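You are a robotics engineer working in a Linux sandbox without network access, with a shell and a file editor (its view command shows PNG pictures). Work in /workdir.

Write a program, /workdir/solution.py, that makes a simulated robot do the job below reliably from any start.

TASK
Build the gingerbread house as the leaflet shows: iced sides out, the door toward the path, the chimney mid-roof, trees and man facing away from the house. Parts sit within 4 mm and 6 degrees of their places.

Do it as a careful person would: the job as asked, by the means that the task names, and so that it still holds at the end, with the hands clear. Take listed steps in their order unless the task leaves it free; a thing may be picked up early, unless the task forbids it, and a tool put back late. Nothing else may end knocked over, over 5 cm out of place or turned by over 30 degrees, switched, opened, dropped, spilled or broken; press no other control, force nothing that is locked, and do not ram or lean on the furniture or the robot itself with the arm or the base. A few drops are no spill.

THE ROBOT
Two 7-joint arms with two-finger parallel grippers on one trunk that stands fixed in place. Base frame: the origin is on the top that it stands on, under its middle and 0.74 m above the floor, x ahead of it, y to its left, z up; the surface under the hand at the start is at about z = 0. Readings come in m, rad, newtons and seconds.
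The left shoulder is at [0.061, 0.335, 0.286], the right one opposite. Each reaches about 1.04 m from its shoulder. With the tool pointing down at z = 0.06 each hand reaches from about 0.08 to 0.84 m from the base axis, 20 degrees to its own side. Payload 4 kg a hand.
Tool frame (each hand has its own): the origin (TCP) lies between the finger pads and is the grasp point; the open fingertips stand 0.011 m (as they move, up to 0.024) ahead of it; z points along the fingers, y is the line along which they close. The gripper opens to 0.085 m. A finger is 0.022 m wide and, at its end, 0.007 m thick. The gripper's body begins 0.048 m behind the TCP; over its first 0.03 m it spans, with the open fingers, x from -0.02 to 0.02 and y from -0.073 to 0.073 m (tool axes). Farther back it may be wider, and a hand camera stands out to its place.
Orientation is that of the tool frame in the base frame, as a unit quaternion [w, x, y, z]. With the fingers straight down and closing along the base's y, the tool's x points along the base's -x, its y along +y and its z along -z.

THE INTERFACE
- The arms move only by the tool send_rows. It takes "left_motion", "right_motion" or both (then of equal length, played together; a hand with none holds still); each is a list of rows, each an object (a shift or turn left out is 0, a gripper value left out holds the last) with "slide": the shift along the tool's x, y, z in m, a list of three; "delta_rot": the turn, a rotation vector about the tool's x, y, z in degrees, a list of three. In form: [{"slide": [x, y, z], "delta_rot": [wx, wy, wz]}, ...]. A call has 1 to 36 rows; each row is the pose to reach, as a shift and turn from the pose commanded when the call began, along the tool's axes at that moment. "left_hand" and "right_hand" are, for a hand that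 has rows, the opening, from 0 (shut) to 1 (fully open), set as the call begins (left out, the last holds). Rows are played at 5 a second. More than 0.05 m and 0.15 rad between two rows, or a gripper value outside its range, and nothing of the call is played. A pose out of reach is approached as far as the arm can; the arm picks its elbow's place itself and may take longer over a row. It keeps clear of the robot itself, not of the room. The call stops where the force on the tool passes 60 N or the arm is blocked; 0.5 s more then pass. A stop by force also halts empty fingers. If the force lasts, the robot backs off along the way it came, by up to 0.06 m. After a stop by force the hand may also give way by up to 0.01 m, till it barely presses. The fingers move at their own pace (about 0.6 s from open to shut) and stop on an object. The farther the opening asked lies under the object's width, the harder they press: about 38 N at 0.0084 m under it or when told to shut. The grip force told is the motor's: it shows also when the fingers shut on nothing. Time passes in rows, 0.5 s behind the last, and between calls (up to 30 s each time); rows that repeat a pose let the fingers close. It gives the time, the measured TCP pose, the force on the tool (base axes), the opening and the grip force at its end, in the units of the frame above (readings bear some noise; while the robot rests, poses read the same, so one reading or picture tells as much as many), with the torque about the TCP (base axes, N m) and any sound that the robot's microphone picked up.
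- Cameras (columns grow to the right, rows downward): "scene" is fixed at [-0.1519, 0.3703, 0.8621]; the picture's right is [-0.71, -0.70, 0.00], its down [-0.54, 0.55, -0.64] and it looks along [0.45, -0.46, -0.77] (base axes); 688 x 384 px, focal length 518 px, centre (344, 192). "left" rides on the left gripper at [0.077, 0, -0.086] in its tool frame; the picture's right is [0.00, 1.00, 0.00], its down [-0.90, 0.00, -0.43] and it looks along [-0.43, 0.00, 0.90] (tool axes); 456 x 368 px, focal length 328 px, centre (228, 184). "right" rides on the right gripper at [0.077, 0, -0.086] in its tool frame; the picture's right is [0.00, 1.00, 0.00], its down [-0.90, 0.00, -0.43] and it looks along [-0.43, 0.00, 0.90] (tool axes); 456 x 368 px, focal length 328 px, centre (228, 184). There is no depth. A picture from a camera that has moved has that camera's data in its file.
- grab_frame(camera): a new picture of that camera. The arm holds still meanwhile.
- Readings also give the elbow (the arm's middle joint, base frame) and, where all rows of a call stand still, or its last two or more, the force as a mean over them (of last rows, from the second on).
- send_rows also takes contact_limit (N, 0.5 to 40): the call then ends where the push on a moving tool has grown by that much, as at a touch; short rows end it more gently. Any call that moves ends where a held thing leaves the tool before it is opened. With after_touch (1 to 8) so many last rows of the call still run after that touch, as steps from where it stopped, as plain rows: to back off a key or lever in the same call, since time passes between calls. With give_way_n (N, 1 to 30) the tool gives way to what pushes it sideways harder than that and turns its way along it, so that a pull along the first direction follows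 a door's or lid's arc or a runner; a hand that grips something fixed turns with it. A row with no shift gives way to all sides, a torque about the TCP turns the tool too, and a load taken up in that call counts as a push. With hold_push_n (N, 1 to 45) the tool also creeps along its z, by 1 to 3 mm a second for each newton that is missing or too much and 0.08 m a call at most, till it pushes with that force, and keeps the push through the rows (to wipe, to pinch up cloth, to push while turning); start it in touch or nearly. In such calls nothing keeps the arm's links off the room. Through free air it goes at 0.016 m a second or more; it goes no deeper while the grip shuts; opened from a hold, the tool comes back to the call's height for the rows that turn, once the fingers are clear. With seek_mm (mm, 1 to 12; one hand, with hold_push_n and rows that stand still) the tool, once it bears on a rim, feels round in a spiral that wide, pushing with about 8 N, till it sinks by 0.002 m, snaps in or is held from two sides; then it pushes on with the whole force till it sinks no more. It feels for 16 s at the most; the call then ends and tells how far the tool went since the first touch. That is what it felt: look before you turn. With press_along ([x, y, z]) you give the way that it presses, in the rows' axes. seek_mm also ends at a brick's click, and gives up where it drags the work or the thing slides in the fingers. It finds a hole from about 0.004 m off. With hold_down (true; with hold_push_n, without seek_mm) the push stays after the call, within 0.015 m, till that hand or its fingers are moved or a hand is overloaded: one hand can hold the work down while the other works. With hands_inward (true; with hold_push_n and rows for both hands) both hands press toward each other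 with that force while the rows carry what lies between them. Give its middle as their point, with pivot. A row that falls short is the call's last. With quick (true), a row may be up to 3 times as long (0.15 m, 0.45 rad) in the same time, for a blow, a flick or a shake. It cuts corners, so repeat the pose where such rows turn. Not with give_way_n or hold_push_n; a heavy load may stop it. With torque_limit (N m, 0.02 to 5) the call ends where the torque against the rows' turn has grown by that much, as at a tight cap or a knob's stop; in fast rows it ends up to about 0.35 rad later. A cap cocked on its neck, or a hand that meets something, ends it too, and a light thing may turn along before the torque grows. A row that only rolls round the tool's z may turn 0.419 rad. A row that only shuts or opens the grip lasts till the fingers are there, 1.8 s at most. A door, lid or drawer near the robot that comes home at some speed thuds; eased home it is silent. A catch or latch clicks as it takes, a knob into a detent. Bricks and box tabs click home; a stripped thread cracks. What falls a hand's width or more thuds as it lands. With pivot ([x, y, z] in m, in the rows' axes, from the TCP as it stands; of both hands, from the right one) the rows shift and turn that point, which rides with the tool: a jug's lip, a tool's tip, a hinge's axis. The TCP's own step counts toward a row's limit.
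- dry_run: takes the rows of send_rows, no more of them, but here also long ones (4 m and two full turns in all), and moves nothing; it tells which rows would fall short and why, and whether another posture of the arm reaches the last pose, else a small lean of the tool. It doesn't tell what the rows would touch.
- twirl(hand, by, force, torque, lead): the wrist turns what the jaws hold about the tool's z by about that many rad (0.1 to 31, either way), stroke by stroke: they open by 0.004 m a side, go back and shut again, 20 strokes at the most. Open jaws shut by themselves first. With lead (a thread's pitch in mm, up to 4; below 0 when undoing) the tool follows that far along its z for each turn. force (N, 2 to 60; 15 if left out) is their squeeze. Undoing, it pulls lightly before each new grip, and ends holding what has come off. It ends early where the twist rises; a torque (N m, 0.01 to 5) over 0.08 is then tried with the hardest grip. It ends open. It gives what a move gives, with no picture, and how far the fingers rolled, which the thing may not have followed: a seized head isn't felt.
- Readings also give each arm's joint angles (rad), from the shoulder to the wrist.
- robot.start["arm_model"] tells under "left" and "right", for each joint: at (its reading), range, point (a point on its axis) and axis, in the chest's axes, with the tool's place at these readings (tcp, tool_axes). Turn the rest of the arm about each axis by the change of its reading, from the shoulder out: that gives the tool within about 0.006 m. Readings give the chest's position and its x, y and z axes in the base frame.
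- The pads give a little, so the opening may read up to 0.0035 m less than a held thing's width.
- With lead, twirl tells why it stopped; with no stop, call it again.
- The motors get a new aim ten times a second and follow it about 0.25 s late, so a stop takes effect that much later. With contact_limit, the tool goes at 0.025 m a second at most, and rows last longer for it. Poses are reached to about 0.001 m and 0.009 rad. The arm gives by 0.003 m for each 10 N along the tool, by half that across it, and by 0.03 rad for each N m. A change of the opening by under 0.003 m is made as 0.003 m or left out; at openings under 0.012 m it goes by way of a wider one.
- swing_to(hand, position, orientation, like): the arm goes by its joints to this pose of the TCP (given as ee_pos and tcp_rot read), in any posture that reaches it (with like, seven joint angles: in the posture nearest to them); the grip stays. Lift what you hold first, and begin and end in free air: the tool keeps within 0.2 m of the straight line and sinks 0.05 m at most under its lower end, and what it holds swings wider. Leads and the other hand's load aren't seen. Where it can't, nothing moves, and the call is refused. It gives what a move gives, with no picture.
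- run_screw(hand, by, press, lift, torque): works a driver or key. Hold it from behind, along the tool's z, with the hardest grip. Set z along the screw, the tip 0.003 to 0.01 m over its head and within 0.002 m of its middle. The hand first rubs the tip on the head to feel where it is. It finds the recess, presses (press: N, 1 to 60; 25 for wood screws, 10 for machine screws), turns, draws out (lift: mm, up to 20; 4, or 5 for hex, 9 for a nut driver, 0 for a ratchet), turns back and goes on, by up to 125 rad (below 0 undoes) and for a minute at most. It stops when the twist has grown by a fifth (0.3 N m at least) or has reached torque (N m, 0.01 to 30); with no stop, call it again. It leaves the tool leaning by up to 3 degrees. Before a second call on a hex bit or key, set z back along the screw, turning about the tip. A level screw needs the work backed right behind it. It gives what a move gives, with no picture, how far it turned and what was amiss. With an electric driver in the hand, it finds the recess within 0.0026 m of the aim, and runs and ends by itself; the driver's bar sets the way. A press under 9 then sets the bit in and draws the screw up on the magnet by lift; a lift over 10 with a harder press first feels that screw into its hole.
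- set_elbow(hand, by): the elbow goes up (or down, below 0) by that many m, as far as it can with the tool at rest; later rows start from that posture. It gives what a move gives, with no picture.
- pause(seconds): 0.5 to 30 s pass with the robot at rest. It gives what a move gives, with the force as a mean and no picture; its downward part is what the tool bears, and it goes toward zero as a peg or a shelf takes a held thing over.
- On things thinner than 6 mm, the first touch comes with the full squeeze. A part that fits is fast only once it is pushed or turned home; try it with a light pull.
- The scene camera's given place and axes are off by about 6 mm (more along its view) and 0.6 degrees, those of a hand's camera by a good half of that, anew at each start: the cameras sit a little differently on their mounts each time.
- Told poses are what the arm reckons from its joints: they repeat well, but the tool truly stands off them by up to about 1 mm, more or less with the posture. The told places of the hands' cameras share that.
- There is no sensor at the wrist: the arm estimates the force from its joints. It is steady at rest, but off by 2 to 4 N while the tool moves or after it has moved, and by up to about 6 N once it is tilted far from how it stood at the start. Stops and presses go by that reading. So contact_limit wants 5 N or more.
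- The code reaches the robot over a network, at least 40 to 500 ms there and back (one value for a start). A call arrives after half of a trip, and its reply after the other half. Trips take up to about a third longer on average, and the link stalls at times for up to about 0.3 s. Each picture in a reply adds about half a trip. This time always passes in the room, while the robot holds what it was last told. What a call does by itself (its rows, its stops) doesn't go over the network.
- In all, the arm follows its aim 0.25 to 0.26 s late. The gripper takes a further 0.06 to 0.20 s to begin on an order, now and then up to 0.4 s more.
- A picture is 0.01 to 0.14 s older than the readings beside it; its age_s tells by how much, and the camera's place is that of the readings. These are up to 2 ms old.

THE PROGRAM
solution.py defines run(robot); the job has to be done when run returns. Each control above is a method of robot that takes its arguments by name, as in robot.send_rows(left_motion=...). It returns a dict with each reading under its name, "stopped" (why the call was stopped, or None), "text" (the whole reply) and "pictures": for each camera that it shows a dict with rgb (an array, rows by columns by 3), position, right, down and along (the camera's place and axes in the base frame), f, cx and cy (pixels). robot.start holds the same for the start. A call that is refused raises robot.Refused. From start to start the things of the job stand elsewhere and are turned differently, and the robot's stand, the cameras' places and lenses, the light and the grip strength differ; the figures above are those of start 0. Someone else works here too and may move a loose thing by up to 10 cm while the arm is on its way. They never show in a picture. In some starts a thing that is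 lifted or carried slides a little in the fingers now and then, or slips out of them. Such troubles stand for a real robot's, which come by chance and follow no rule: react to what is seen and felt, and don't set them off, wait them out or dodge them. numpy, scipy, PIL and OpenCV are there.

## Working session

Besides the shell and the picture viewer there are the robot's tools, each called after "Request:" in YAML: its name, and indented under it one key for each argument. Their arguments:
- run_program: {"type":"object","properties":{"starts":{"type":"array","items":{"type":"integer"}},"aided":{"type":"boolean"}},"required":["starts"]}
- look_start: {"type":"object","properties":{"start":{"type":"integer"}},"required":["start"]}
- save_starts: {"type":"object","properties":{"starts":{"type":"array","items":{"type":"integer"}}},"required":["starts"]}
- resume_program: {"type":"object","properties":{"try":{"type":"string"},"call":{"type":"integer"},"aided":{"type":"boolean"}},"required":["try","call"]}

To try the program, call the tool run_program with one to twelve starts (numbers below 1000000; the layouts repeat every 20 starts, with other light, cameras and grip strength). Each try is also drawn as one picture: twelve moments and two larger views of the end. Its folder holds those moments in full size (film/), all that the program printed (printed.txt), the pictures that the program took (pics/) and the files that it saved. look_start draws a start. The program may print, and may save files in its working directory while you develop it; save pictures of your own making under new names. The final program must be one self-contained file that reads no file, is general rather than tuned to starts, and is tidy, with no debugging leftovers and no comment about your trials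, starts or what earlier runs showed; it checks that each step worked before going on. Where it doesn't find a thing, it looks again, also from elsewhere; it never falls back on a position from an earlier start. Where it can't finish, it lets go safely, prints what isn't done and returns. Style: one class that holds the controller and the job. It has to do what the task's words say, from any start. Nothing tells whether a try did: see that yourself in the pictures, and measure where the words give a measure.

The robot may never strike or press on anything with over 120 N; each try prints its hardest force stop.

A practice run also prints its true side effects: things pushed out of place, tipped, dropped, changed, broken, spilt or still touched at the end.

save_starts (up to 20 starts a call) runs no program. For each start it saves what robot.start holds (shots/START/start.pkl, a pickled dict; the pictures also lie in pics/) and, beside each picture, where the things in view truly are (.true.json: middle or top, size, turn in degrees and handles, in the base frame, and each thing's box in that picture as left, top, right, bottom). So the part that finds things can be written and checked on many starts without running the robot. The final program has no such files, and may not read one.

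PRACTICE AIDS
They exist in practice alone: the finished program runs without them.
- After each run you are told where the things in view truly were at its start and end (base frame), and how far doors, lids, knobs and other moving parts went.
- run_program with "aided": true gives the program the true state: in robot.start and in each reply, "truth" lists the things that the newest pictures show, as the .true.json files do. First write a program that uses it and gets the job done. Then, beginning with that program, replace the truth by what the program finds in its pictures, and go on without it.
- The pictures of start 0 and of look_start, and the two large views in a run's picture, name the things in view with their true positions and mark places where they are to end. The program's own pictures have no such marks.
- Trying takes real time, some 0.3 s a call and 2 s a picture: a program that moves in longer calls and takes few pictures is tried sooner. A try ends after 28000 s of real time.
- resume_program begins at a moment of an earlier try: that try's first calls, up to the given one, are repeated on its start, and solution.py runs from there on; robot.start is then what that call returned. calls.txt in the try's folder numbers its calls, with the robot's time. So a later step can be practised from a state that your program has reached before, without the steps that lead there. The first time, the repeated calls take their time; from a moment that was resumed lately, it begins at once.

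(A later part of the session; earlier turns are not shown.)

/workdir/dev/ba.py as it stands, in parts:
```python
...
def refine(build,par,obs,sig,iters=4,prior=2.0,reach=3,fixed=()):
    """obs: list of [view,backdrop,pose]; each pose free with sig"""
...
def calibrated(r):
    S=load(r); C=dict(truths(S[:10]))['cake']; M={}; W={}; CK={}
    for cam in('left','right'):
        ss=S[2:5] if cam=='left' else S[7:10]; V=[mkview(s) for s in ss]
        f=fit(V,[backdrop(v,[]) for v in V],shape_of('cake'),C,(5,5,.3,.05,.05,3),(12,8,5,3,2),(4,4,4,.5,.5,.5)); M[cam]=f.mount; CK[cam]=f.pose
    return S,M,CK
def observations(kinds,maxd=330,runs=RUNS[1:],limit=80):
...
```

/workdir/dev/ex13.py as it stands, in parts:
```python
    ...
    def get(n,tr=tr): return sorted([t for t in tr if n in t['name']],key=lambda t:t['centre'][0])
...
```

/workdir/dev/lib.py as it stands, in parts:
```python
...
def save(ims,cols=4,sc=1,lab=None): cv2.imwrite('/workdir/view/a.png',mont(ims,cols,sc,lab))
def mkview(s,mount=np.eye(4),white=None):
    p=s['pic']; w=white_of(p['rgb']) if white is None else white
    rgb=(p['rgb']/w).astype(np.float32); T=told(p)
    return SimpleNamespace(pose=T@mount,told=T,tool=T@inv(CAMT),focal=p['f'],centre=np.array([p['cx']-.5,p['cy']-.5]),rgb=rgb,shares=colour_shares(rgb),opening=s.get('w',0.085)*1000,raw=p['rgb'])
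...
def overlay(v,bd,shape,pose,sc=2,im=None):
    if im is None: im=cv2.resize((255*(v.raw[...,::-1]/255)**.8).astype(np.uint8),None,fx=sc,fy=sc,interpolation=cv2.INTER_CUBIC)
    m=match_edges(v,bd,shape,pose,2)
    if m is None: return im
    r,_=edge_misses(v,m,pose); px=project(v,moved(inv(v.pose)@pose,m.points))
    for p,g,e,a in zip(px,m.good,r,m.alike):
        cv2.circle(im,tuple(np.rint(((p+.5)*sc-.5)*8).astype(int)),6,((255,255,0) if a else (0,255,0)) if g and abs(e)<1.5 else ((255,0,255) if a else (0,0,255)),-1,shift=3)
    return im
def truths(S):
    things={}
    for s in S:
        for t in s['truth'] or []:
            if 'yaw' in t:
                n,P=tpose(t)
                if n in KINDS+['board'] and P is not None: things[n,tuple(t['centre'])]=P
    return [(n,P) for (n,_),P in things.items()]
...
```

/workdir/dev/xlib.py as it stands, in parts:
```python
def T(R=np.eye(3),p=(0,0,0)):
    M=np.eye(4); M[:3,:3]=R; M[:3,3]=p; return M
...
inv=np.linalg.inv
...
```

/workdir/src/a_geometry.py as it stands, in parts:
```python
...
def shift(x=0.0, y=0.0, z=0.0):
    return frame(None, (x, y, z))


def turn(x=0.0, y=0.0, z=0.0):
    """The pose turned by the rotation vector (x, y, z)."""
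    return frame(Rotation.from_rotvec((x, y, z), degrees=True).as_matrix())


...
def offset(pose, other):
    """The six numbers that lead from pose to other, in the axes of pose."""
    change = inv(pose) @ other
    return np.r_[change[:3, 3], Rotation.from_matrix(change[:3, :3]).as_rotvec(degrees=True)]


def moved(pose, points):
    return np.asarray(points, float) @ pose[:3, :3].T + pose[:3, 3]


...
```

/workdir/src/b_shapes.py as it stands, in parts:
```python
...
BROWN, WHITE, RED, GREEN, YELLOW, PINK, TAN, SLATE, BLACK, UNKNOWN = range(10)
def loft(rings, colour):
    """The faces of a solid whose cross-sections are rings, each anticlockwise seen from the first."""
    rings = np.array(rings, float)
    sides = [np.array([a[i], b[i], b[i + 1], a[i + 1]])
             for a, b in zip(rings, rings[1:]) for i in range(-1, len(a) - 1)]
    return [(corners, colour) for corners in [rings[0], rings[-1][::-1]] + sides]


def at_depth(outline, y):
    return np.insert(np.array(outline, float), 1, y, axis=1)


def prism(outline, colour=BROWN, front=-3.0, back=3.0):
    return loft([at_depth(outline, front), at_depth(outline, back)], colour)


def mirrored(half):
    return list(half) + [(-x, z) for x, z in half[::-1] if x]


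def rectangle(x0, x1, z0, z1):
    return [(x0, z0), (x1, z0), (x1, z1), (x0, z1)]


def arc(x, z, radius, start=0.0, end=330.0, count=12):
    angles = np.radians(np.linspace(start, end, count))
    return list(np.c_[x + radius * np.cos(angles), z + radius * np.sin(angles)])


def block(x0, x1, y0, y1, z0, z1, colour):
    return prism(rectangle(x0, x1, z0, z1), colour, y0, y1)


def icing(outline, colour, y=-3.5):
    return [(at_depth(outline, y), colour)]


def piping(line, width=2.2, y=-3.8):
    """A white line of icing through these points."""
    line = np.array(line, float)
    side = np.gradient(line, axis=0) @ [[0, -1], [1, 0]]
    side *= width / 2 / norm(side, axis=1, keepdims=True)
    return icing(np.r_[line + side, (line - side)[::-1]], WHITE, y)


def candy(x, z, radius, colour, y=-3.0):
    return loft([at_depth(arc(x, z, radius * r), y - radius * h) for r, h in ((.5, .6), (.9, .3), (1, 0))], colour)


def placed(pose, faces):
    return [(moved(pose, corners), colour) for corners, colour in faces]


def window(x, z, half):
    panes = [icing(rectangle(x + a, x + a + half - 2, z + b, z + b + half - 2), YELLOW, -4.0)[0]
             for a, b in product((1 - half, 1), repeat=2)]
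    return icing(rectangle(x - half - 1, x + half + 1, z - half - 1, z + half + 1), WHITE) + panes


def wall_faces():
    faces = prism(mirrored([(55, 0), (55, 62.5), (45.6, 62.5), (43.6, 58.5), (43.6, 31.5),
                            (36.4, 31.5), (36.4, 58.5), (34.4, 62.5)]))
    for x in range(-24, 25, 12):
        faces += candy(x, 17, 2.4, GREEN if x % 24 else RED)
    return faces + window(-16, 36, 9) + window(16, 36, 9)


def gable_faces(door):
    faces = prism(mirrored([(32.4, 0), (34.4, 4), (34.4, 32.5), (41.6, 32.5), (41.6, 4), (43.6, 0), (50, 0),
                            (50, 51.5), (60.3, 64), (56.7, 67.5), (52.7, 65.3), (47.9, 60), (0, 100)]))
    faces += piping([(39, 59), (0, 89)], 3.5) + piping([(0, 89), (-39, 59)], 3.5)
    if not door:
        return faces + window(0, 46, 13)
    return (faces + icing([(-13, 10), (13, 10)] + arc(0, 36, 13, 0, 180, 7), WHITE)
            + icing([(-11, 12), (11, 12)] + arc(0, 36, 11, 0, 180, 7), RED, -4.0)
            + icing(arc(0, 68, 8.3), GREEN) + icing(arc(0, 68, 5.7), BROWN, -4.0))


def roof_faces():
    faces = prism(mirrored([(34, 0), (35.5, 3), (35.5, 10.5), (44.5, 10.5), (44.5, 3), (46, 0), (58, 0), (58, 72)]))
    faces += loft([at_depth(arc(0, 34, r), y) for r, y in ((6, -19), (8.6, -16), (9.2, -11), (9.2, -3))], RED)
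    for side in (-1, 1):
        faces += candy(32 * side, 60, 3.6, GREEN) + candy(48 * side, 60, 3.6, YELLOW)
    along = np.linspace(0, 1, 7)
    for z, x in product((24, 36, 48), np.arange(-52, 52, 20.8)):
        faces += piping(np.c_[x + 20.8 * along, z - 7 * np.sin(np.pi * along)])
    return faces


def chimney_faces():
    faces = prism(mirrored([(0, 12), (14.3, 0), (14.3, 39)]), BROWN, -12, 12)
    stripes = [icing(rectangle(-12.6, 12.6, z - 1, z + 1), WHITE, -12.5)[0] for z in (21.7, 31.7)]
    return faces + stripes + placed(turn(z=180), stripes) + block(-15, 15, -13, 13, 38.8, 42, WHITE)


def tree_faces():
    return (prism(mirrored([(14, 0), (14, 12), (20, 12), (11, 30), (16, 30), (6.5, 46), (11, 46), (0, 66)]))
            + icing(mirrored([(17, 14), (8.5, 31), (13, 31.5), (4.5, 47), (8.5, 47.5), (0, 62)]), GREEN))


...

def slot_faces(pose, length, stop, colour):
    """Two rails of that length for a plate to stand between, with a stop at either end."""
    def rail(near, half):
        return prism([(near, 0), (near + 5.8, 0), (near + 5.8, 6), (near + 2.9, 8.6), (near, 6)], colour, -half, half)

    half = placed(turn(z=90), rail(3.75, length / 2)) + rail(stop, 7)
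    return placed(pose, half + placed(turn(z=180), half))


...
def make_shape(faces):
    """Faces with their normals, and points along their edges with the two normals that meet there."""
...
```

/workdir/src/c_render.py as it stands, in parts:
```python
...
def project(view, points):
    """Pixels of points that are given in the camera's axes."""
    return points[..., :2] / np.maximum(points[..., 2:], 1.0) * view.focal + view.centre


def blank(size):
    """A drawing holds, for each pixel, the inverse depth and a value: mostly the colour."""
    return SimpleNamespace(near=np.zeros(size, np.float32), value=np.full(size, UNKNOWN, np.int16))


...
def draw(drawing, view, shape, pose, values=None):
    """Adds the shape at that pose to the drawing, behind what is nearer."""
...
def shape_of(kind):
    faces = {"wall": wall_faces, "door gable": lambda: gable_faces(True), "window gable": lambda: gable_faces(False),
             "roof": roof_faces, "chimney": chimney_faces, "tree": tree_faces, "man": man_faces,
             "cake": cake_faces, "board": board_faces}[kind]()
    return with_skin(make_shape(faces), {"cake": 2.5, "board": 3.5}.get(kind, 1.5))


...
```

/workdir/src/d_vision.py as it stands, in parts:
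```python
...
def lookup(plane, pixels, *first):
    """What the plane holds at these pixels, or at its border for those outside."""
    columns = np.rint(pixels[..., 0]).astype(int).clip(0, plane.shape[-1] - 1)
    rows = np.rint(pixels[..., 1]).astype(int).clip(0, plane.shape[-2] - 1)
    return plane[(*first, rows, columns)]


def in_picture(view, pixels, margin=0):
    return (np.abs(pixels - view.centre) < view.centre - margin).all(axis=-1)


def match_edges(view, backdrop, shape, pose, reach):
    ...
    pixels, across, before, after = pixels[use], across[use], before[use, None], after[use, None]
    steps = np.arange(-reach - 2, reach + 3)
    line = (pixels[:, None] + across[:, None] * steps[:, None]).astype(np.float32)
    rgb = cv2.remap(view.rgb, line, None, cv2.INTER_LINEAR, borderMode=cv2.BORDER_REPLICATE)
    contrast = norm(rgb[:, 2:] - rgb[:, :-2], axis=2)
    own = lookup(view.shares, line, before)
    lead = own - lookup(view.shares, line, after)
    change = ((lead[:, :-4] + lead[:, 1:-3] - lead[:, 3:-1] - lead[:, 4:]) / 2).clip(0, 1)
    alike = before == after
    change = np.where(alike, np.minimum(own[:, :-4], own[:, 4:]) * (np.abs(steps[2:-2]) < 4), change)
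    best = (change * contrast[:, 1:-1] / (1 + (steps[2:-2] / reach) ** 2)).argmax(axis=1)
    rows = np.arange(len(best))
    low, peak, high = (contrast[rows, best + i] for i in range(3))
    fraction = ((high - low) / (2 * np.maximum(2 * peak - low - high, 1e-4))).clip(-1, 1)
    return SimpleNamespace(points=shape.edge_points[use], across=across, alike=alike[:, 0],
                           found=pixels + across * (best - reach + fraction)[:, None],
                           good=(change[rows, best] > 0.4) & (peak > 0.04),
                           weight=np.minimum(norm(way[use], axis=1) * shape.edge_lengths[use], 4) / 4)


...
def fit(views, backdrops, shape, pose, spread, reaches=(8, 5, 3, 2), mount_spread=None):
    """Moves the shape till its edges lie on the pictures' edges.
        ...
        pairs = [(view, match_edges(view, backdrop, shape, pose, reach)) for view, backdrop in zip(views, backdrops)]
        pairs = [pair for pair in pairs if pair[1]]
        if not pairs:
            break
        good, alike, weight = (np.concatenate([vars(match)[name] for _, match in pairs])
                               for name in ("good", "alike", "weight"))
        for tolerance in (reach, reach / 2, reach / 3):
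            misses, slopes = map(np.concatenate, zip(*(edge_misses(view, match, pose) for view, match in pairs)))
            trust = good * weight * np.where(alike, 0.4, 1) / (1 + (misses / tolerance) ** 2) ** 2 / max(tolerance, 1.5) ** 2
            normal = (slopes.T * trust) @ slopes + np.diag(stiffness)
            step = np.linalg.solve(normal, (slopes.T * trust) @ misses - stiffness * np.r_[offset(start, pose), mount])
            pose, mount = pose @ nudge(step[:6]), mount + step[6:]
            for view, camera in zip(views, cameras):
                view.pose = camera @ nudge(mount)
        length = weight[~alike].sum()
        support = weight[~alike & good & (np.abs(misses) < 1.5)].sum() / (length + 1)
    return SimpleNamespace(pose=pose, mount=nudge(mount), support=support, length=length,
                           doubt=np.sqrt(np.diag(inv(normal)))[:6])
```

View /workdir/view/a.png

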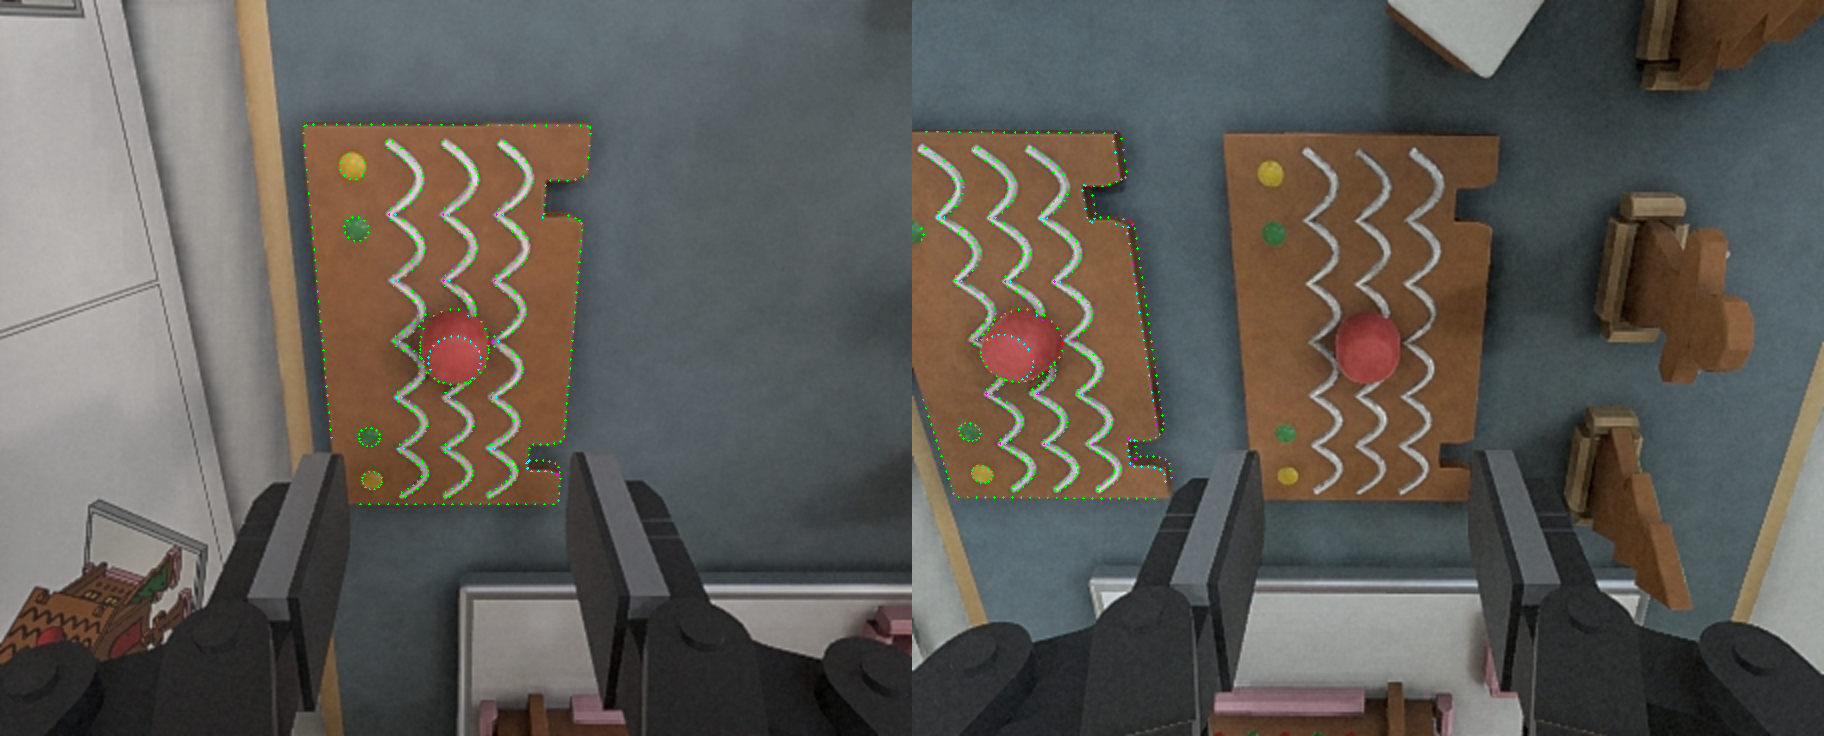

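```bash
cd /workdir; cat > dev/t10.py <<'E'
from dev.ba import *
def outline(pts,pre='o'):
    par={}
    for i,(x,z) in enumerate(pts):
        if x: par[f'{pre}x{i}']=x
        par[f'{pre}z{i}']=z
    return par,lambda p:mirrored([(p.get(f'{pre}x{i}',0),p[f'{pre}z{i}']) for i in range(len(pts))])
def wall(p):
    f=prism(mirrored([(p['W'],0),(p['W'],p['H']),(p['s1']+2,p['H']),(p['s1'],p['H']-4),(p['s1'],p['sd']),(p['s0'],p['sd']),(p['s0'],p['H']-4),(p['s0']-2,p['H'])]),BROWN,-p['t'],p['t'])
    for x in range(-2,3): f+=candy(x*p['cd'],p['cz'],p['cr'],GREEN if x%2 else RED)
    return f+window(-p['wx'],p['wz'],p['wh'])+window(p['wx'],p['wz'],p['wh'])
PW=dict(W=55,H=62.5,s0=36.4,s1=43.6,sd=31.5,t=3,cd=12,cz=17,cr=2.4,wx=16,wz=36,wh=9)
def gable(p,door):
    f=prism(mirrored([(p['s0']-2,0),(p['s0'],4),(p['s0'],p['sd']),(p['s1'],p['sd']),(p['s1'],4),(p['s1']+2,0),(p['W'],0),(p['W'],p['a']),(p['bx'],p['bz']),(p['cx'],p['cz']),(p['dx'],p['dz']),(p['ex'],p['ez']),(0,p['H'])]),BROWN,-p['t'],p['t'])
    if not door: return f+window(0,p['wz'],p['wh'])
    return (f+icing([(-p['dw']-2,p['d0']),(p['dw']+2,p['d0'])]+arc(0,p['dc'],p['dw']+2,0,180,7),WHITE)+icing([(-p['dw'],p['d0']),(p['dw'],p['d0'])]+arc(0,p['dc'],p['dw'],0,180,7),RED,-4)
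        +icing(arc(0,p['rz'],p['r1']),GREEN)+icing(arc(0,p['rz'],p['r0']),BROWN,-4))
PG=dict(s0=34.4,s1=41.6,sd=32.5,W=50,a=51.5,bx=60.3,bz=64,cx=56.7,cz=67.5,dx=52.7,dz=65.3,ex=47.9,ez=60,H=100,t=3)
pt,ot=outline([(14,0),(14,12),(20,12),(11,30),(16,30),(6.5,46),(11,46),(0,66)]); pi,oi=outline([(17,14),(8.5,31),(13,31.5),(4.5,47),(8.5,47.5),(0,62)],'i')
tree=lambda p:prism(ot(p),BROWN,-p['t'],p['t'])+icing(oi(p),GREEN)
pm,om=outline([(14,0),(14,12),(13,16),(8,28.5),(8,33.3),(16.5,32.7),(19.4,37),(17.3,41),(5.5,44.5),(7.2,47.4),(8.3,51.5),(7.2,55.6),(4.2,58.7),(0,59.8)])
man=lambda p:prism(om(p),BROWN,-p['t'],p['t'])
def chim(p):
    f=prism(mirrored([(0,p['v']),(p['W'],p['z0']),(p['W'],p['c0'])]),BROWN,-p['D'],p['D'])
    st=[icing(rectangle(-p['sw'],p['sw'],z-p['sh'],z+p['sh']),WHITE,-p['D']-.5)[0] for z in (p['s0'],p['s1'])]
    return f+st+placed(turn(z=180),st)+block(-p['cw'],p['cw'],-p['cd'],p['cd'],p['c0']+.01,p['c1'],WHITE)
PC=dict(v=12,W=14.3,z0=0,c0=39,D=12,sw=12.6,sh=1,s0=21.7,s1=31.7,cw=15,cd=13,c1=42)
out=[]
for kind,b,par in (('wall',wall,PW),('door gable',lambda p:gable(p,1),{**PG,**dict(dw=11,d0=11,dc=36,rz=68,r0=5.7,r1=8.3)}),('window gable',lambda p:gable(p,0),{**PG,'wz':46,'wh':13}),('tree',tree,{**pt,**pi,'t':3}),('man',man,{**pm,'t':3}),('chimney',chim,PC)):
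    obs=observations([kind],400,limit=100); sh=make_shape(b(par)); print(kind,len(obs))
    for o in obs: o[2]=fit([o[0]],[o[1]],sh,o[2],(1.5,1.5,.3,.3,.2,1)).pose
    par=refine(b,par,obs,(.7,.7,.3,.2,.2,.5),3,prior=1,fixed=('oz0',)); sh=make_shape(b(par))
    ar=lambda o:-(draw(blank((368,456)),o[0],sh,o[2]).value<5).sum()-5*np.isin(draw(blank((368,456)),o[0],sh,o[2]).value,(1,2,3,4)).sum()
    v,bd,P=sorted(obs,key=ar)[0]; P=fit([v],[bd],sh,P,(.7,.7,.3,.2,.2,.5)).pose; im=overlay(v,bd,sh,P,3); c=(project(v,moved(inv(v.pose)@P,sh.middle))*3).astype(int)
    out.append(cv2.getRectSubPix(im,(560,460),(float(c[0]),float(c[1])))); del obs
save(out,3)
E
python3 -m dev.t10
```

```text
wall 70
0 0.854 0.301
1 0.857 0.254
2 0.854 0.249
{'W': (54.82, 0.07), 'H': (62.36, 0.15), 's0': (36.52, 0.08), 's1': (43.6, 0.08), 'sd': (31.11, 0.36), 't': (2.91, 0.02), 'cd': (11.93, 0.14), 'cz': (17.41, 0.44), 'cr': (2.31, 0.13), 'wx': (16.13, 0.16), 'wz': (35.2, 0.32), 'wh': (9.76, 0.14)}
door gable 40
0 0.843 0.376
1 0.844 0.219
2 0.843 0.208
{'s0': (34.2, 0.13), 's1': (41.58, 0.12), 'sd': (32.39, 0.4), 'W': (49.72, 0.09), 'a': (51.76, 0.44), 'bx': (59.92, 0.11), 'bz': (63.77, 0.27), 'cx': (56.64, 0.17), 'cz': (67.53, 0.34), 'dx': (53.1, 0.68), 'dz': (65.15, 0.65), 'ex': (47.77, 0.14), 'ez': (59.37, 0.2), 'H': (99.59, 0.17), 't': (2.91, 0.02), 'dw': (11.66, 0.1), 'd0': (9.25, 0.33), 'dc': (35.93, 0.27), 'rz': (68.69, 0.2), 'r0': (5.37, 0.15), 'r1': (8.33, 0.12)}
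window gable 40
0 0.911 0.32
1 0.911 0.181
2 0.91 0.174
{'s0': (34.22, 0.14), 's1': (41.64, 0.13), 'sd': (32.79, 0.4), 'W': (49.67, 0.1), 'a': (52.2, 0.48), 'bx': (59.86, 0.11), 'bz': (63.96, 0.25), 'cx': (56.62, 0.19), 'cz': (67.47, 0.39), 'dx': (53.02, 0.67), 'dz': (65.41, 0.64), 'ex': (47.76, 0.15), 'ez': (59.48, 0.22), 'H': (99.61, 0.18), 't': (2.91, 0.02), 'wz': (45.32, 0.19), 'wh': (13.6, 0.08)}
tree 103
0 0.796 0.424
1 0.811 0.344
2 0.813 0.323
{'ox0': (14.17, 0.59), 'ox1': (14.61, 0.49), 'oz1': (12.49, 0.61), 'ox2': (19.68, 0.11), 'oz2': (11.89, 0.28), 'ox3': (10.37, 0.31), 'oz3': (29.75, 0.52), 'ox4': (15.57, 0.11), 'oz4': (29.99, 0.25), 'ox5': (5.97, 0.35), 'oz5': (45.98, 0.54), 'ox6': (10.47, 0.09), 'oz6': (45.93, 0.21), 'oz7': (65.18, 0.25), 'ix0': (17.58, 0.83), 'iz0': (13.48, 0.76), 'ix1': (8.68, 0.88), 'iz1': (31.21, 0.95), 'ix2': (13.47, 0.87), 'iz2': (31.94, 0.93), 'ix3': (4.58, 0.88), 'iz3': (46.96, 0.94), 'ix4': (8.83, 0.82), 'iz4': (47.5, 0.91), 'iz5': (62.56, 0.9), 't': (3.06, 0.03)}
man 64
0 0.771 0.402
1 0.768 0.335
2 0.767 0.32
{'ox0': (14.95, 0.42), 'ox1': (14.07, 0.24), 'oz1': (12.15, 0.89), 'ox2': (12.99, 0.38), 'oz2': (15.88, 0.91), 'ox3': (7.88, 0.29), 'oz3': (28.36, 0.76), 'ox4': (7.88, 0.37), 'oz4': (34.24, 0.4), 'ox5': (16.47, 0.49), 'oz5': (33.49, 0.37), 'ox6': (19.44, 0.09), 'oz6': (36.51, 0.31), 'ox7': (17.49, 0.11), 'oz7': (41.0, 0.24), 'ox8': (5.08, 0.33), 'oz8': (44.63, 0.3), 'ox9': (7.31, 0.31), 'oz9': (47.73, 0.83), 'ox10': (8.16, 0.12), 'oz10': (51.88, 0.63), 'ox11': (7.37, 0.25), 'oz11': (55.48, 0.47), 'ox12': (4.6, 0.53), 'oz12': (58.46, 0.41), 'oz13': (59.97, 0.31), 't': (2.9, 0.03)}
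chimney 28
0 0.709 0.502
1 0.723 0.213
2 0.727 0.207
{'v': (12.33, 0.51), 'W': (14.7, 0.12), 'z0': (-0.17, 0.35), 'c0': (39.7, 0.24), 'D': (11.84, 0.08), 'sw': (13.07, 0.4), 'sh': (1.33, 0.14), 's0': (21.28, 0.3), 's1': (31.3, 0.28), 'cw': (15.34, 0.1), 'cd': (12.53, 0.06), 'c1': (42.37, 0.26)}
```

View /workdir/view/a.png

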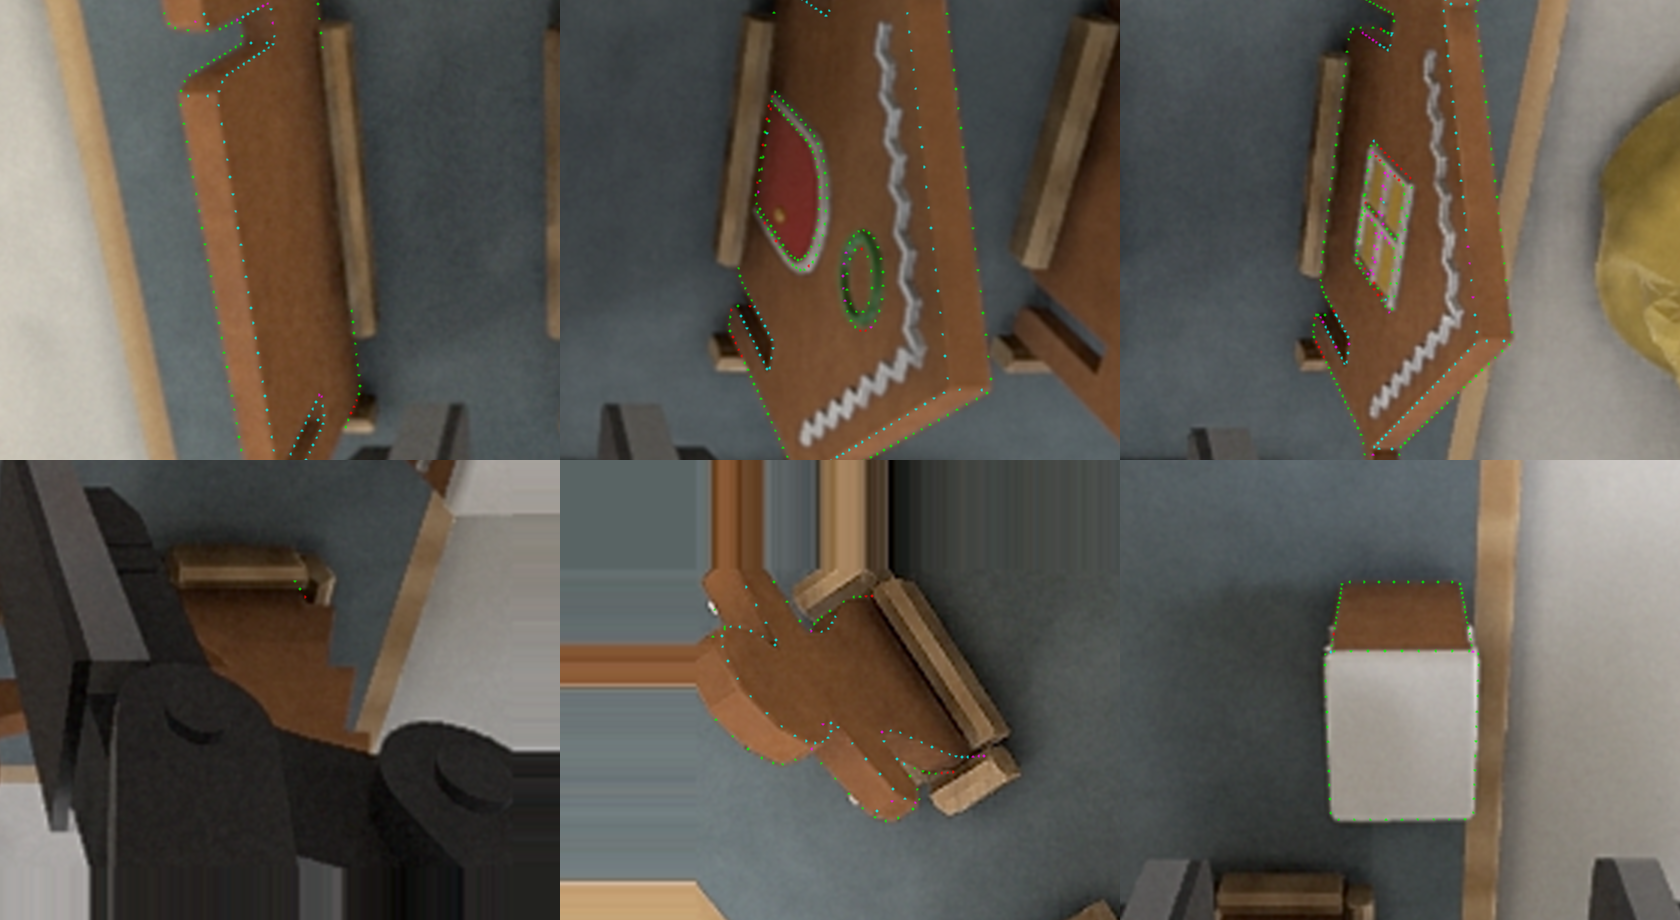

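```bash
cd /workdir; python3 - <<'E'
s=open('src/b_shapes.py').read()
a=s.index('def wall_faces'); b=s.index('def slot_faces')
s=s[:a]+'''def wall_faces():
    faces = prism(mirrored([(54.8, 0), (54.8, 62.4), (45.6, 62.4), (43.6, 58.4), (43.6, 31.3),
                            (36.4, 31.3), (36.4, 58.4), (34.4, 62.4)]))
    for x in range(-24, 25, 12):
        faces += candy(x, 17.3, 2.3, GREEN if x % 24 else RED)
    return faces + window(-16, 35.3, 9.8) + window(16, 35.3, 9.8)


def gable_faces(door):
    faces = prism(mirrored([(32.3, 0), (34.3, 4), (34.3, 32.5), (41.6, 32.5), (41.6, 4), (43.6, 0), (49.7, 0),
                            (49.7, 52), (59.9, 63.9), (56.6, 67.5), (53, 65.3), (47.8, 59.5), (0, 99.6)]))
    faces += piping([(39, 59), (0, 89)], 3) + piping([(0, 89), (-39, 59)], 3)
    if not door:
        return faces + window(0, 45.3, 13.6)
    return (faces + icing([(-13.7, 10), (13.7, 10)] + arc(0, 36, 13.7, 0, 180, 7), WHITE)
            + icing([(-11.7, 10), (11.7, 10)] + arc(0, 36, 11.7, 0, 180, 7), RED, -4.0)
            + icing(arc(0, 68.5, 8.3), GREEN) + icing(arc(0, 68.5, 5.4), BROWN, -4.0))


def roof_faces():
    faces = prism(mirrored([(33.5, 0.3), (35, 4), (35, 10.7), (44.7, 10.7), (44.7, 4), (46.2, 0.3),
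                            (57.5, 0.3), (57.5, 71.7)]))
    faces += loft([at_depth(arc(0, 34, r), y) for r, y in ((7.1, -16.6), (9.4, -12.5), (9.8, -3))], RED)
    for side in (-1, 1):
        faces += candy(32 * side, 60, 3.3, GREEN) + candy(48 * side, 60, 3.3, YELLOW)
    along = np.linspace(0, 1, 7)
    for z, x in product((23, 37, 51), range(-54, 54, 18)):
        faces += piping(np.c_[x + 18 * along, z - 8.3 * np.sin(np.pi * along)])
    return faces


def chimney_faces():
    faces = prism(mirrored([(0, 12.3), (14.7, 0), (14.7, 39.5)]), BROWN, -11.9, 11.9)
    stripes = [icing(rectangle(-13, 13, z - 1.3, z + 1.3), WHITE, -12.4)[0] for z in (21.3, 31.3)]
    return faces + stripes + placed(turn(z=180), stripes) + block(-15.3, 15.3, -12.5, 12.5, 39.5, 42.3, WHITE)


def tree_faces():
    return (prism(mirrored([(14, 0), (14, 12), (19.7, 12), (10.4, 30), (15.6, 30), (6, 46), (10.5, 46), (0, 65.3)]))
            + icing(mirrored([(17.5, 13.5), (8.6, 31.2), (13.4, 31.8), (4.6, 47), (8.8, 47.5), (0, 62.5)]), GREEN))


def man_faces():
    faces = prism(mirrored([(14, 0), (14, 12), (13, 16), (7.9, 28.4), (7.9, 34), (16.5, 33.3), (19.4, 36.6), (17.5, 41),
                            (5.2, 44.6), *arc(0, 51.7, 8.3, -30, 60, 4), (0, 60)]))
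    for z in (26.8, 32.8, 38.8):
        faces += candy(0, z, 1.9, RED)
    for line in ([(0, 12.6), (0, 21)], [(14.4, 34.7), (14.4, 40.6)], [(-14.4, 34.7), (-14.4, 40.6)],
                 [(-4, 50), (0, 48), (4, 50)]):
        faces += piping(line)
    return faces


'''+s[b:]
s=s.replace("def piping(line, width=2.2, y=-3.8):","def piping(line, width=1.9):").replace("(line - side)[::-1]], WHITE, y)","(line - side)[::-1]], WHITE)")
open('src/b_shapes.py','w').write(s)
s=open('src/d_vision.py').read()
s=s.replace('''    alike = before == after
    change = np.where(alike, np.minimum(own[:, :-4], own[:, 4:]) * (np.abs(steps[2:-2]) < 4), change)
    best = (change * contrast[:, 1:-1] / (1 + (steps[2:-2] / reach) ** 2)).argmax(axis=1)
''','''    shading = 0.3 * np.minimum(own[:, :-4], own[:, 4:]) * (np.abs(steps[2:-2]) < 4)
    best = (np.maximum(change, shading) * contrast[:, 1:-1] / (1 + (steps[2:-2] / reach) ** 2)).argmax(axis=1)
''')
s=s.replace('''across=across, alike=alike[:, 0],''','''across=across, alike=(before == after)[:, 0],''')
s=s.replace('''good=(change[rows, best] > 0.4) & (peak > 0.04),''','''good=np.where(change[rows, best] > 0.4, 1, 0.4 * (shading[rows, best] > 0.12)) * (peak > 0.04),''')
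s=s.replace("trust = good * weight * np.where(alike, 0.4, 1) / ","trust = good * weight / ")
s=s.replace("support = weight[~alike & good & (np.abs(misses) < 1.5)].sum() / (length + 1)","support = (good * weight)[~alike & (np.abs(misses) < 1.5)].sum() / (length + 1)")
s+='''
# ---------------------------------------------------------------- finding parts anywhere

# What a spot of a part's colour (row) scores on a pixel of each colour (column).
SCORES = np.array([[1, -1, -.3, -.3, -.3, -1, -.2, -1, -.1], [-.3, .5, -.3, -.3, 0, -.5, .3, -1, 0],
                   [-1.5, -1, 3, -1, -1, 0, -1, -1, 0], [-1, -1, -1, 1.5, -.5, -1, -.3, -.7, 0],
                   [-1.5, -.5, -1, -1, 3, -1, 1, -1, 0]], np.float32)
LYING = [turn(x=90), turn(x=-90)]
RESTING = {"roof": [turn(x=-90), turn(x=-90), turn(x=68), turn(x=110)],
           "chimney": [turn(), turn(), turn(x=180), turn(y=90), turn(y=-90)] + LYING}


def score_planes(view, backdrop):
    """For each colour of a part, what it scores where. Pixels that known things explain give nothing."""
    planes = np.tensordot(SCORES, view.shares[:UNKNOWN], 1)
    explained = cv2.dilate(np.uint8(np.isin(backdrop.value, (BROWN, RED, GREEN, YELLOW))), np.ones((3, 3)))
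    planes[BROWN] = np.where(explained, np.minimum(planes[BROWN], 0), planes[BROWN])
    return planes


def agreement(views, backdrops, planes, shape, poses, spots=slice(None)):
    """For each pose: by how many mm^2 the pictures' colours speak for it, and how many they show of it."""
    skin, normals, colours = shape.skin[spots], shape.skin_normals[spots], shape.skin_colours[spots]
    areas = shape.skin_areas[spots] * shape.skin_areas.sum() / shape.skin_areas[spots].sum()
    gain, shown = np.zeros(len(poses)), np.zeros(len(poses))
    for view, backdrop, plane in zip(views, backdrops, planes):
        seen = inv(view.pose) @ poses
        points = skin @ seen[:, :3, :3].transpose(0, 2, 1) + seen[:, None, :3, 3]
        eye = -np.einsum("nij,ni->nj", seen[:, :3, :3], seen[:, :3, 3])
        facing = ((eye @ normals.T - (skin * normals).sum(axis=1)) / norm(eye - shape.middle, axis=1)[:, None]).clip(0)
        pixels = project(view, points)
        clear = in_picture(view, pixels) & (lookup(backdrop.near, pixels) * (points[..., 2] - 3) < 1)
        weight = areas * facing * clear * (points[..., 2] > 20)
        gain += (weight * lookup(plane, pixels, colours)).sum(axis=1)
        shown += weight.sum(axis=1)
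    return gain, shown


def solid_spots(views, backdrops, planes, grid):
    """The points of the grid that look like unexplained gingerbread in every picture that shows them."""
    votes = np.zeros(len(grid))
    for view, backdrop, plane in zip(views, backdrops, planes):
        points = moved(inv(view.pose), grid)
        pixels = project(view, points)
        shown = in_picture(view, pixels) & (lookup(backdrop.near, pixels) * points[:, 2] < 1) & (points[:, 2] > 20)
        fresh = lookup(cv2.blur(np.float32(plane[BROWN] > 0.4), (7, 7)), pixels) > 0.25
        empty = lookup(cv2.dilate(plane[BROWN], np.ones((7, 7))), pixels) < -0.5
        votes += shown * (fresh - 10.0 * empty)
    return grid[votes >= min(2, len(views))]


def seek(views, backdrops, planes, kind, spots, ground, rng):
    """Rough poses of that kind of part around the spots, the best first. ground gives the height under points."""
    shape = shape_of(kind)
    sample = rng.choice(len(shape.skin), 160)
    feet = shape.skin[np.unique((shape.skin @ rng.normal(size=(3, 60))).argmax(axis=0))]

    def rated(rotations, middles, resting):
        poses = np.tile(np.eye(4), (len(middles), 1, 1))
        poses[:, :3, :3], poses[:, :3, 3] = rotations, middles - rotations @ shape.middle
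        under = feet @ rotations.transpose(0, 2, 1) + poses[:, None, :3, 3]
        sunk = (ground(under) - under[..., 2]).max(axis=1)
        poses[:, 2, 3] += np.where(resting, sunk, np.maximum(sunk - 2, 0))
        return poses, agreement(views, backdrops, planes, shape, poses, sample)[0]

    count = 4000
    usual = np.array(RESTING.get(kind, [turn(), turn()] + LYING))[:, :3, :3]
    rotations = (Rotation.from_rotvec(np.outer(rng.uniform(0, 2 * np.pi, count), (0, 0, 1))).as_matrix()
                 @ usual[rng.integers(len(usual), size=count)])
    resting = rng.random(count) < 0.7
    rotations[~resting] = Rotation.from_quat(rng.normal(size=((~resting).sum(), 4))).as_matrix()
    arms = 0.7 * (shape.middle - shape.skin[rng.integers(len(shape.skin), size=count)])
    poses, gains = rated(rotations, spots[rng.integers(len(spots), size=count)]
                         + np.einsum("nij,nj->ni", rotations, arms), resting)
    for size, kept in zip(np.geomspace(14, 1.2, 14), np.geomspace(150, 12, 14).astype(int)):
        order = np.argsort(-gains)[:kept]
        poses, gains = poses[order], gains[order]
        steps = rng.normal(size=(kept, 800 // kept, 6)) * size * rng.uniform(0.3, 1, (kept, 800 // kept, 1))
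        steps[rng.random(steps.shape[:2]) < 0.5, 2:5] = 0
        parents, steps = np.repeat(poses, steps.shape[1], axis=0), steps.reshape(-1, 6)
        children, marks = rated(Rotation.from_rotvec(1.3 * steps[:, 3:], degrees=True).as_matrix() @ parents[:, :3, :3],
                                parents[:, :3, :3] @ shape.middle + parents[:, :3, 3] + steps[:, :3], False)
        best = marks.reshape(kept, -1).argmax(axis=1) + np.arange(kept) * (800 // kept)
        better = marks[best] > gains
        poses[better], gains[better] = children[best[better]], marks[best[better]]
    distinct = []
    for pose in poses[np.argsort(-gains)]:
        if all(norm(offset(pose, other)) > 12 for other in distinct):
            distinct.append(pose)
    return distinct


def look_alikes(kind, pose):
    """The pose and those in which the part fills much the same room."""
    middle = shape_of(kind).middle * (0, 0, 1)
    turns = [turn(), turn(z=180)]
    if kind in ("wall", "roof", "man", "chimney"):
        turns += [turn(x=180), turn(y=180)]
    if kind == "chimney":
        turns = [flip @ spin for flip in (turn(), turn(x=180)) for spin in (turn(), turn(z=90))]
    return [pose @ shift(*middle) @ change @ shift(*-middle) for change in turns]


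def best_fit(views, backdrops, planes, kind, guesses, spread=(6, 6, 6, 8, 8, 8)):
    """Fits the part from each guess, then as its look-alikes; the fit that the pictures bear out best."""
    shape = shape_of(kind)

    def rated(guess, reaches):
        found = fit(views, backdrops, shape, guess, spread, reaches)
        gain, shown = (x[0] for x in agreement(views, backdrops, planes, shape, found.pose[None]))
        found.gain, found.shown, found.share, found.kind = gain, shown, gain / (shown + 1), kind
        found.merit = gain * (0.3 + found.support) if gain > 0 else gain
        return found

    best = max((rated(guess, (8, 5, 3)) for guess in guesses), key=lambda found: found.merit)
    return max((rated(guess, (5, 3, 2)) for guess in look_alikes(kind, best.pose)), key=lambda found: found.merit)

'''
open('src/d_vision.py','w').write(s)
s=open('dev/lib.py').read()
s=s.replace("if g and abs(e)<1.5","if g>0 and abs(e)<1.5")
s+='''
def mkground(B,C):
    def ground(p):
        b=np.abs(moved(inv(B),p)); c=np.abs(moved(inv(C),p))
        return np.where((c[...,0]<99)&(c[...,1]<99),22,np.where((b[...,0]<149)&(b[...,1]<329),12,0))
    return ground
'''
open('dev/lib.py','w').write(s)
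E
cat > dev/t11.py <<'E'
from dev.ba import *
rng=np.random.default_rng(0)
for r in eval(sys.argv[1]):
    S,M,CK=calibrated(r); T=truths(S[:10]); Bd=dict(T)['board']; C=CK['left']
    V=[mkview(S[i],M[S[i]['cam']]) for i in (0,1,2,5,6,7)]; t=time.time()
    B=[backdrop(v,[(shape_of('board'),Bd),(shape_of('cake'),C)]) for v in V]
    grid=np.mgrid[80:520:5,-450:450:5,3:110:6].reshape(3,-1).T.astype(float)
    for kind in ['roof','roof','door gable','window gable','wall','wall','chimney','tree','tree','man','man']:
        PL=[score_planes(v,b) for v,b in zip(V,B)]; grid=solid_spots(V,B,PL,grid)
        if not len(grid): print('empty'); break
        G=seek(V,B,PL,kind,grid,mkground(Bd,C),rng); f=best_fit(V,B,PL,kind,G[:3])
        e=min([(norm(offset(P,f.pose)[:3]),n,offset(P,f.pose)) for n,P in T],key=lambda x:x[0])
        print(r[4:],kind,len(grid),len(G),'sup %.2f share %.2f shown %d'%(f.support,f.share,f.shown),e[1],e[2].round(1),'%.1fs'%(time.time()-t))
        for v,b in zip(V,B): draw(b,v,shape_of(kind),f.pose)
E
python3 -m dev.t11 "RUNS[4:7]"
```

```text
start27 roof 9852 7 sup 0.93 share 0.63 shown 27828 roof [ 2.   0.7  0.4 -0.1 -0.7 -0. ] 2.3s
start27 roof 7121 8 sup 0.95 share 0.62 shown 21029 roof [ 0.8  1.1  1.1 -0.1  0.4 -0.2] 4.2s
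start27 door gable 4407 3 sup 0.97 share 0.55 shown 8730 window gable [  2.    2.1  -1.8   0.   -0.6 179.9] 5.6s
start27 window gable 2754 3 sup 0.94 share 0.40 shown 6209 door gable [   1.6    2.    -1.6   -0.2    0.6 -180. ] 7.1s
start27 wall 2000 2 sup 0.85 share 0.67 shown 4603 wall [ 0.5  1.3 -1.3  0.   0.1 -0.3] 8.8s
start27 wall 1361 2 sup 0.74 share 0.65 shown 4828 wall [-0.1  0.8 -1.6 -0.3 -0.2 -0.2] 10.6s
start27 chimney 675 7 sup 0.66 share 0.40 shown 2046 chimney [  -1.5    0.1   -0.9    0.5   -2.3 -179. ] 12.0s
start27 tree 571 1 sup 0.81 share 0.76 shown 2576 tree [ 0.7  0.3 -0.6 -0.6  0.6  0.6] 13.4s
start27 tree 361 3 sup 0.57 share 0.54 shown 1824 man [ -1.1  -2.7  -6.1   9.2   7.2 150.9] 14.7s
start27 man 145 2 sup 0.54 share 0.40 shown 1258 tree [-2.8  1.7 -2.7  0.3  1.5  4.5] 16.1s
start27 man 71 12 sup 0.23 share 0.09 shown 1865 chimney [-95.8  11.6  50.1  54.1  75.3  -8.1] 17.5s
start28 roof 9847 10 sup 0.98 share 0.64 shown 29045 roof [ 1.3 -0.4  0.3 -0.1  0.1 -0. ] 2.0s
start28 roof 7053 10 sup 0.97 share 0.65 shown 25595 roof [ 1.5 -0.3  0.4 -0.2  0.3 -0.4] 3.7s
start28 door gable 4031 2 sup 0.92 share 0.46 shown 8331 window gable [  1.3   0.1  -0.6  -0.1  -0.4 179.9] 4.9s
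start28 window gable 2645 6 sup 0.92 share 0.33 shown 6052 door gable [   1.4    0.    -0.3    0.1    0.3 -179.9] 6.1s
start28 wall 2024 2 sup 0.76 share 0.62 shown 4717 wall [ 1.6 -0.2 -0.3 -0.  -0.3  0.1] 7.4s
start28 wall 1404 1 sup 0.85 share 0.61 shown 4598 wall [ 1.8 -0.1  0.2  0.2 -0.3 -0. ] 8.7s
start28 chimney 815 6 sup 0.77 share 0.45 shown 2576 chimney [  -1.2    0.6    0.4    2.6   -0.9 -179. ] 9.9s
start28 tree 656 1 sup 0.91 share 0.74 shown 2735 tree [ 1.4  0.5  0.2 -0.1 -0.3  0.6] 10.9s
start28 tree 445 1 sup 0.60 share 0.43 shown 2014 man [ 5.1 -2.  -1.1 -2.  -3.9  1.6] 12.1s
start28 man 213 2 sup 0.59 share 0.38 shown 1312 tree [ -2.4  -1.2  -0.7   6.1   1.6 176.2] 13.4s
start28 man 134 12 sup 0.30 share 0.16 shown 2181 chimney [ -34.3  -51.8   60.7  -20.8 -145.   -14.4] 14.6s
start29 roof 10255 8 sup 0.92 share 0.62 shown 25372 roof [ 0.1 -0.6 -0.1 -0.4  0.5 -0.1] 1.8s
start29 roof 7390 6 sup 0.92 share 0.60 shown 23387 roof [-0.5  0.2  0.2 -0.4  0.5 -0. ] 3.4s
start29 door gable 4497 1 sup 0.91 share 0.55 shown 9324 window gable [ -0.8   1.7   0.   -0.3  -0.3 179.6] 4.5s
start29 window gable 2744 3 sup 0.83 share 0.37 shown 6545 door gable [  0.2   1.8   0.2  -0.1  -0.4 179.8] 5.7s
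start29 wall 1966 2 sup 0.82 share 0.68 shown 5159 wall [ 1.5  1.3  0.1 -0.5 -0.4 -0.3] 7.0s
start29 wall 1182 1 sup 0.84 share 0.66 shown 4866 wall [ 0.5  1.8  0.7  0.2 -0.3 -0.4] 8.3s
start29 chimney 519 10 sup 0.77 share 0.33 shown 2676 chimney [  0.7   1.    1.1  -0.6  -1.1 180. ] 9.5s
start29 tree 501 1 sup 0.84 share 0.67 shown 2275 tree [-0.1  0.6 -0.   0.   0.1 -0.8] 10.6s
start29 tree 301 1 sup 0.55 share 0.40 shown 1710 man [ 5.  -1.3 -2.1 -1.  -2.3  2.7] 11.6s
start29 man 133 3 sup 0.52 share 0.35 shown 1245 tree [-3.7  1.3 -2.5  0.6  1.6 -0.7] 12.9s
start29 man 61 12 sup 0.25 share 0.17 shown 2057 roof [ 85.  -68.8 133.9 -88.2  15.3 -34.6] 14.2s
```

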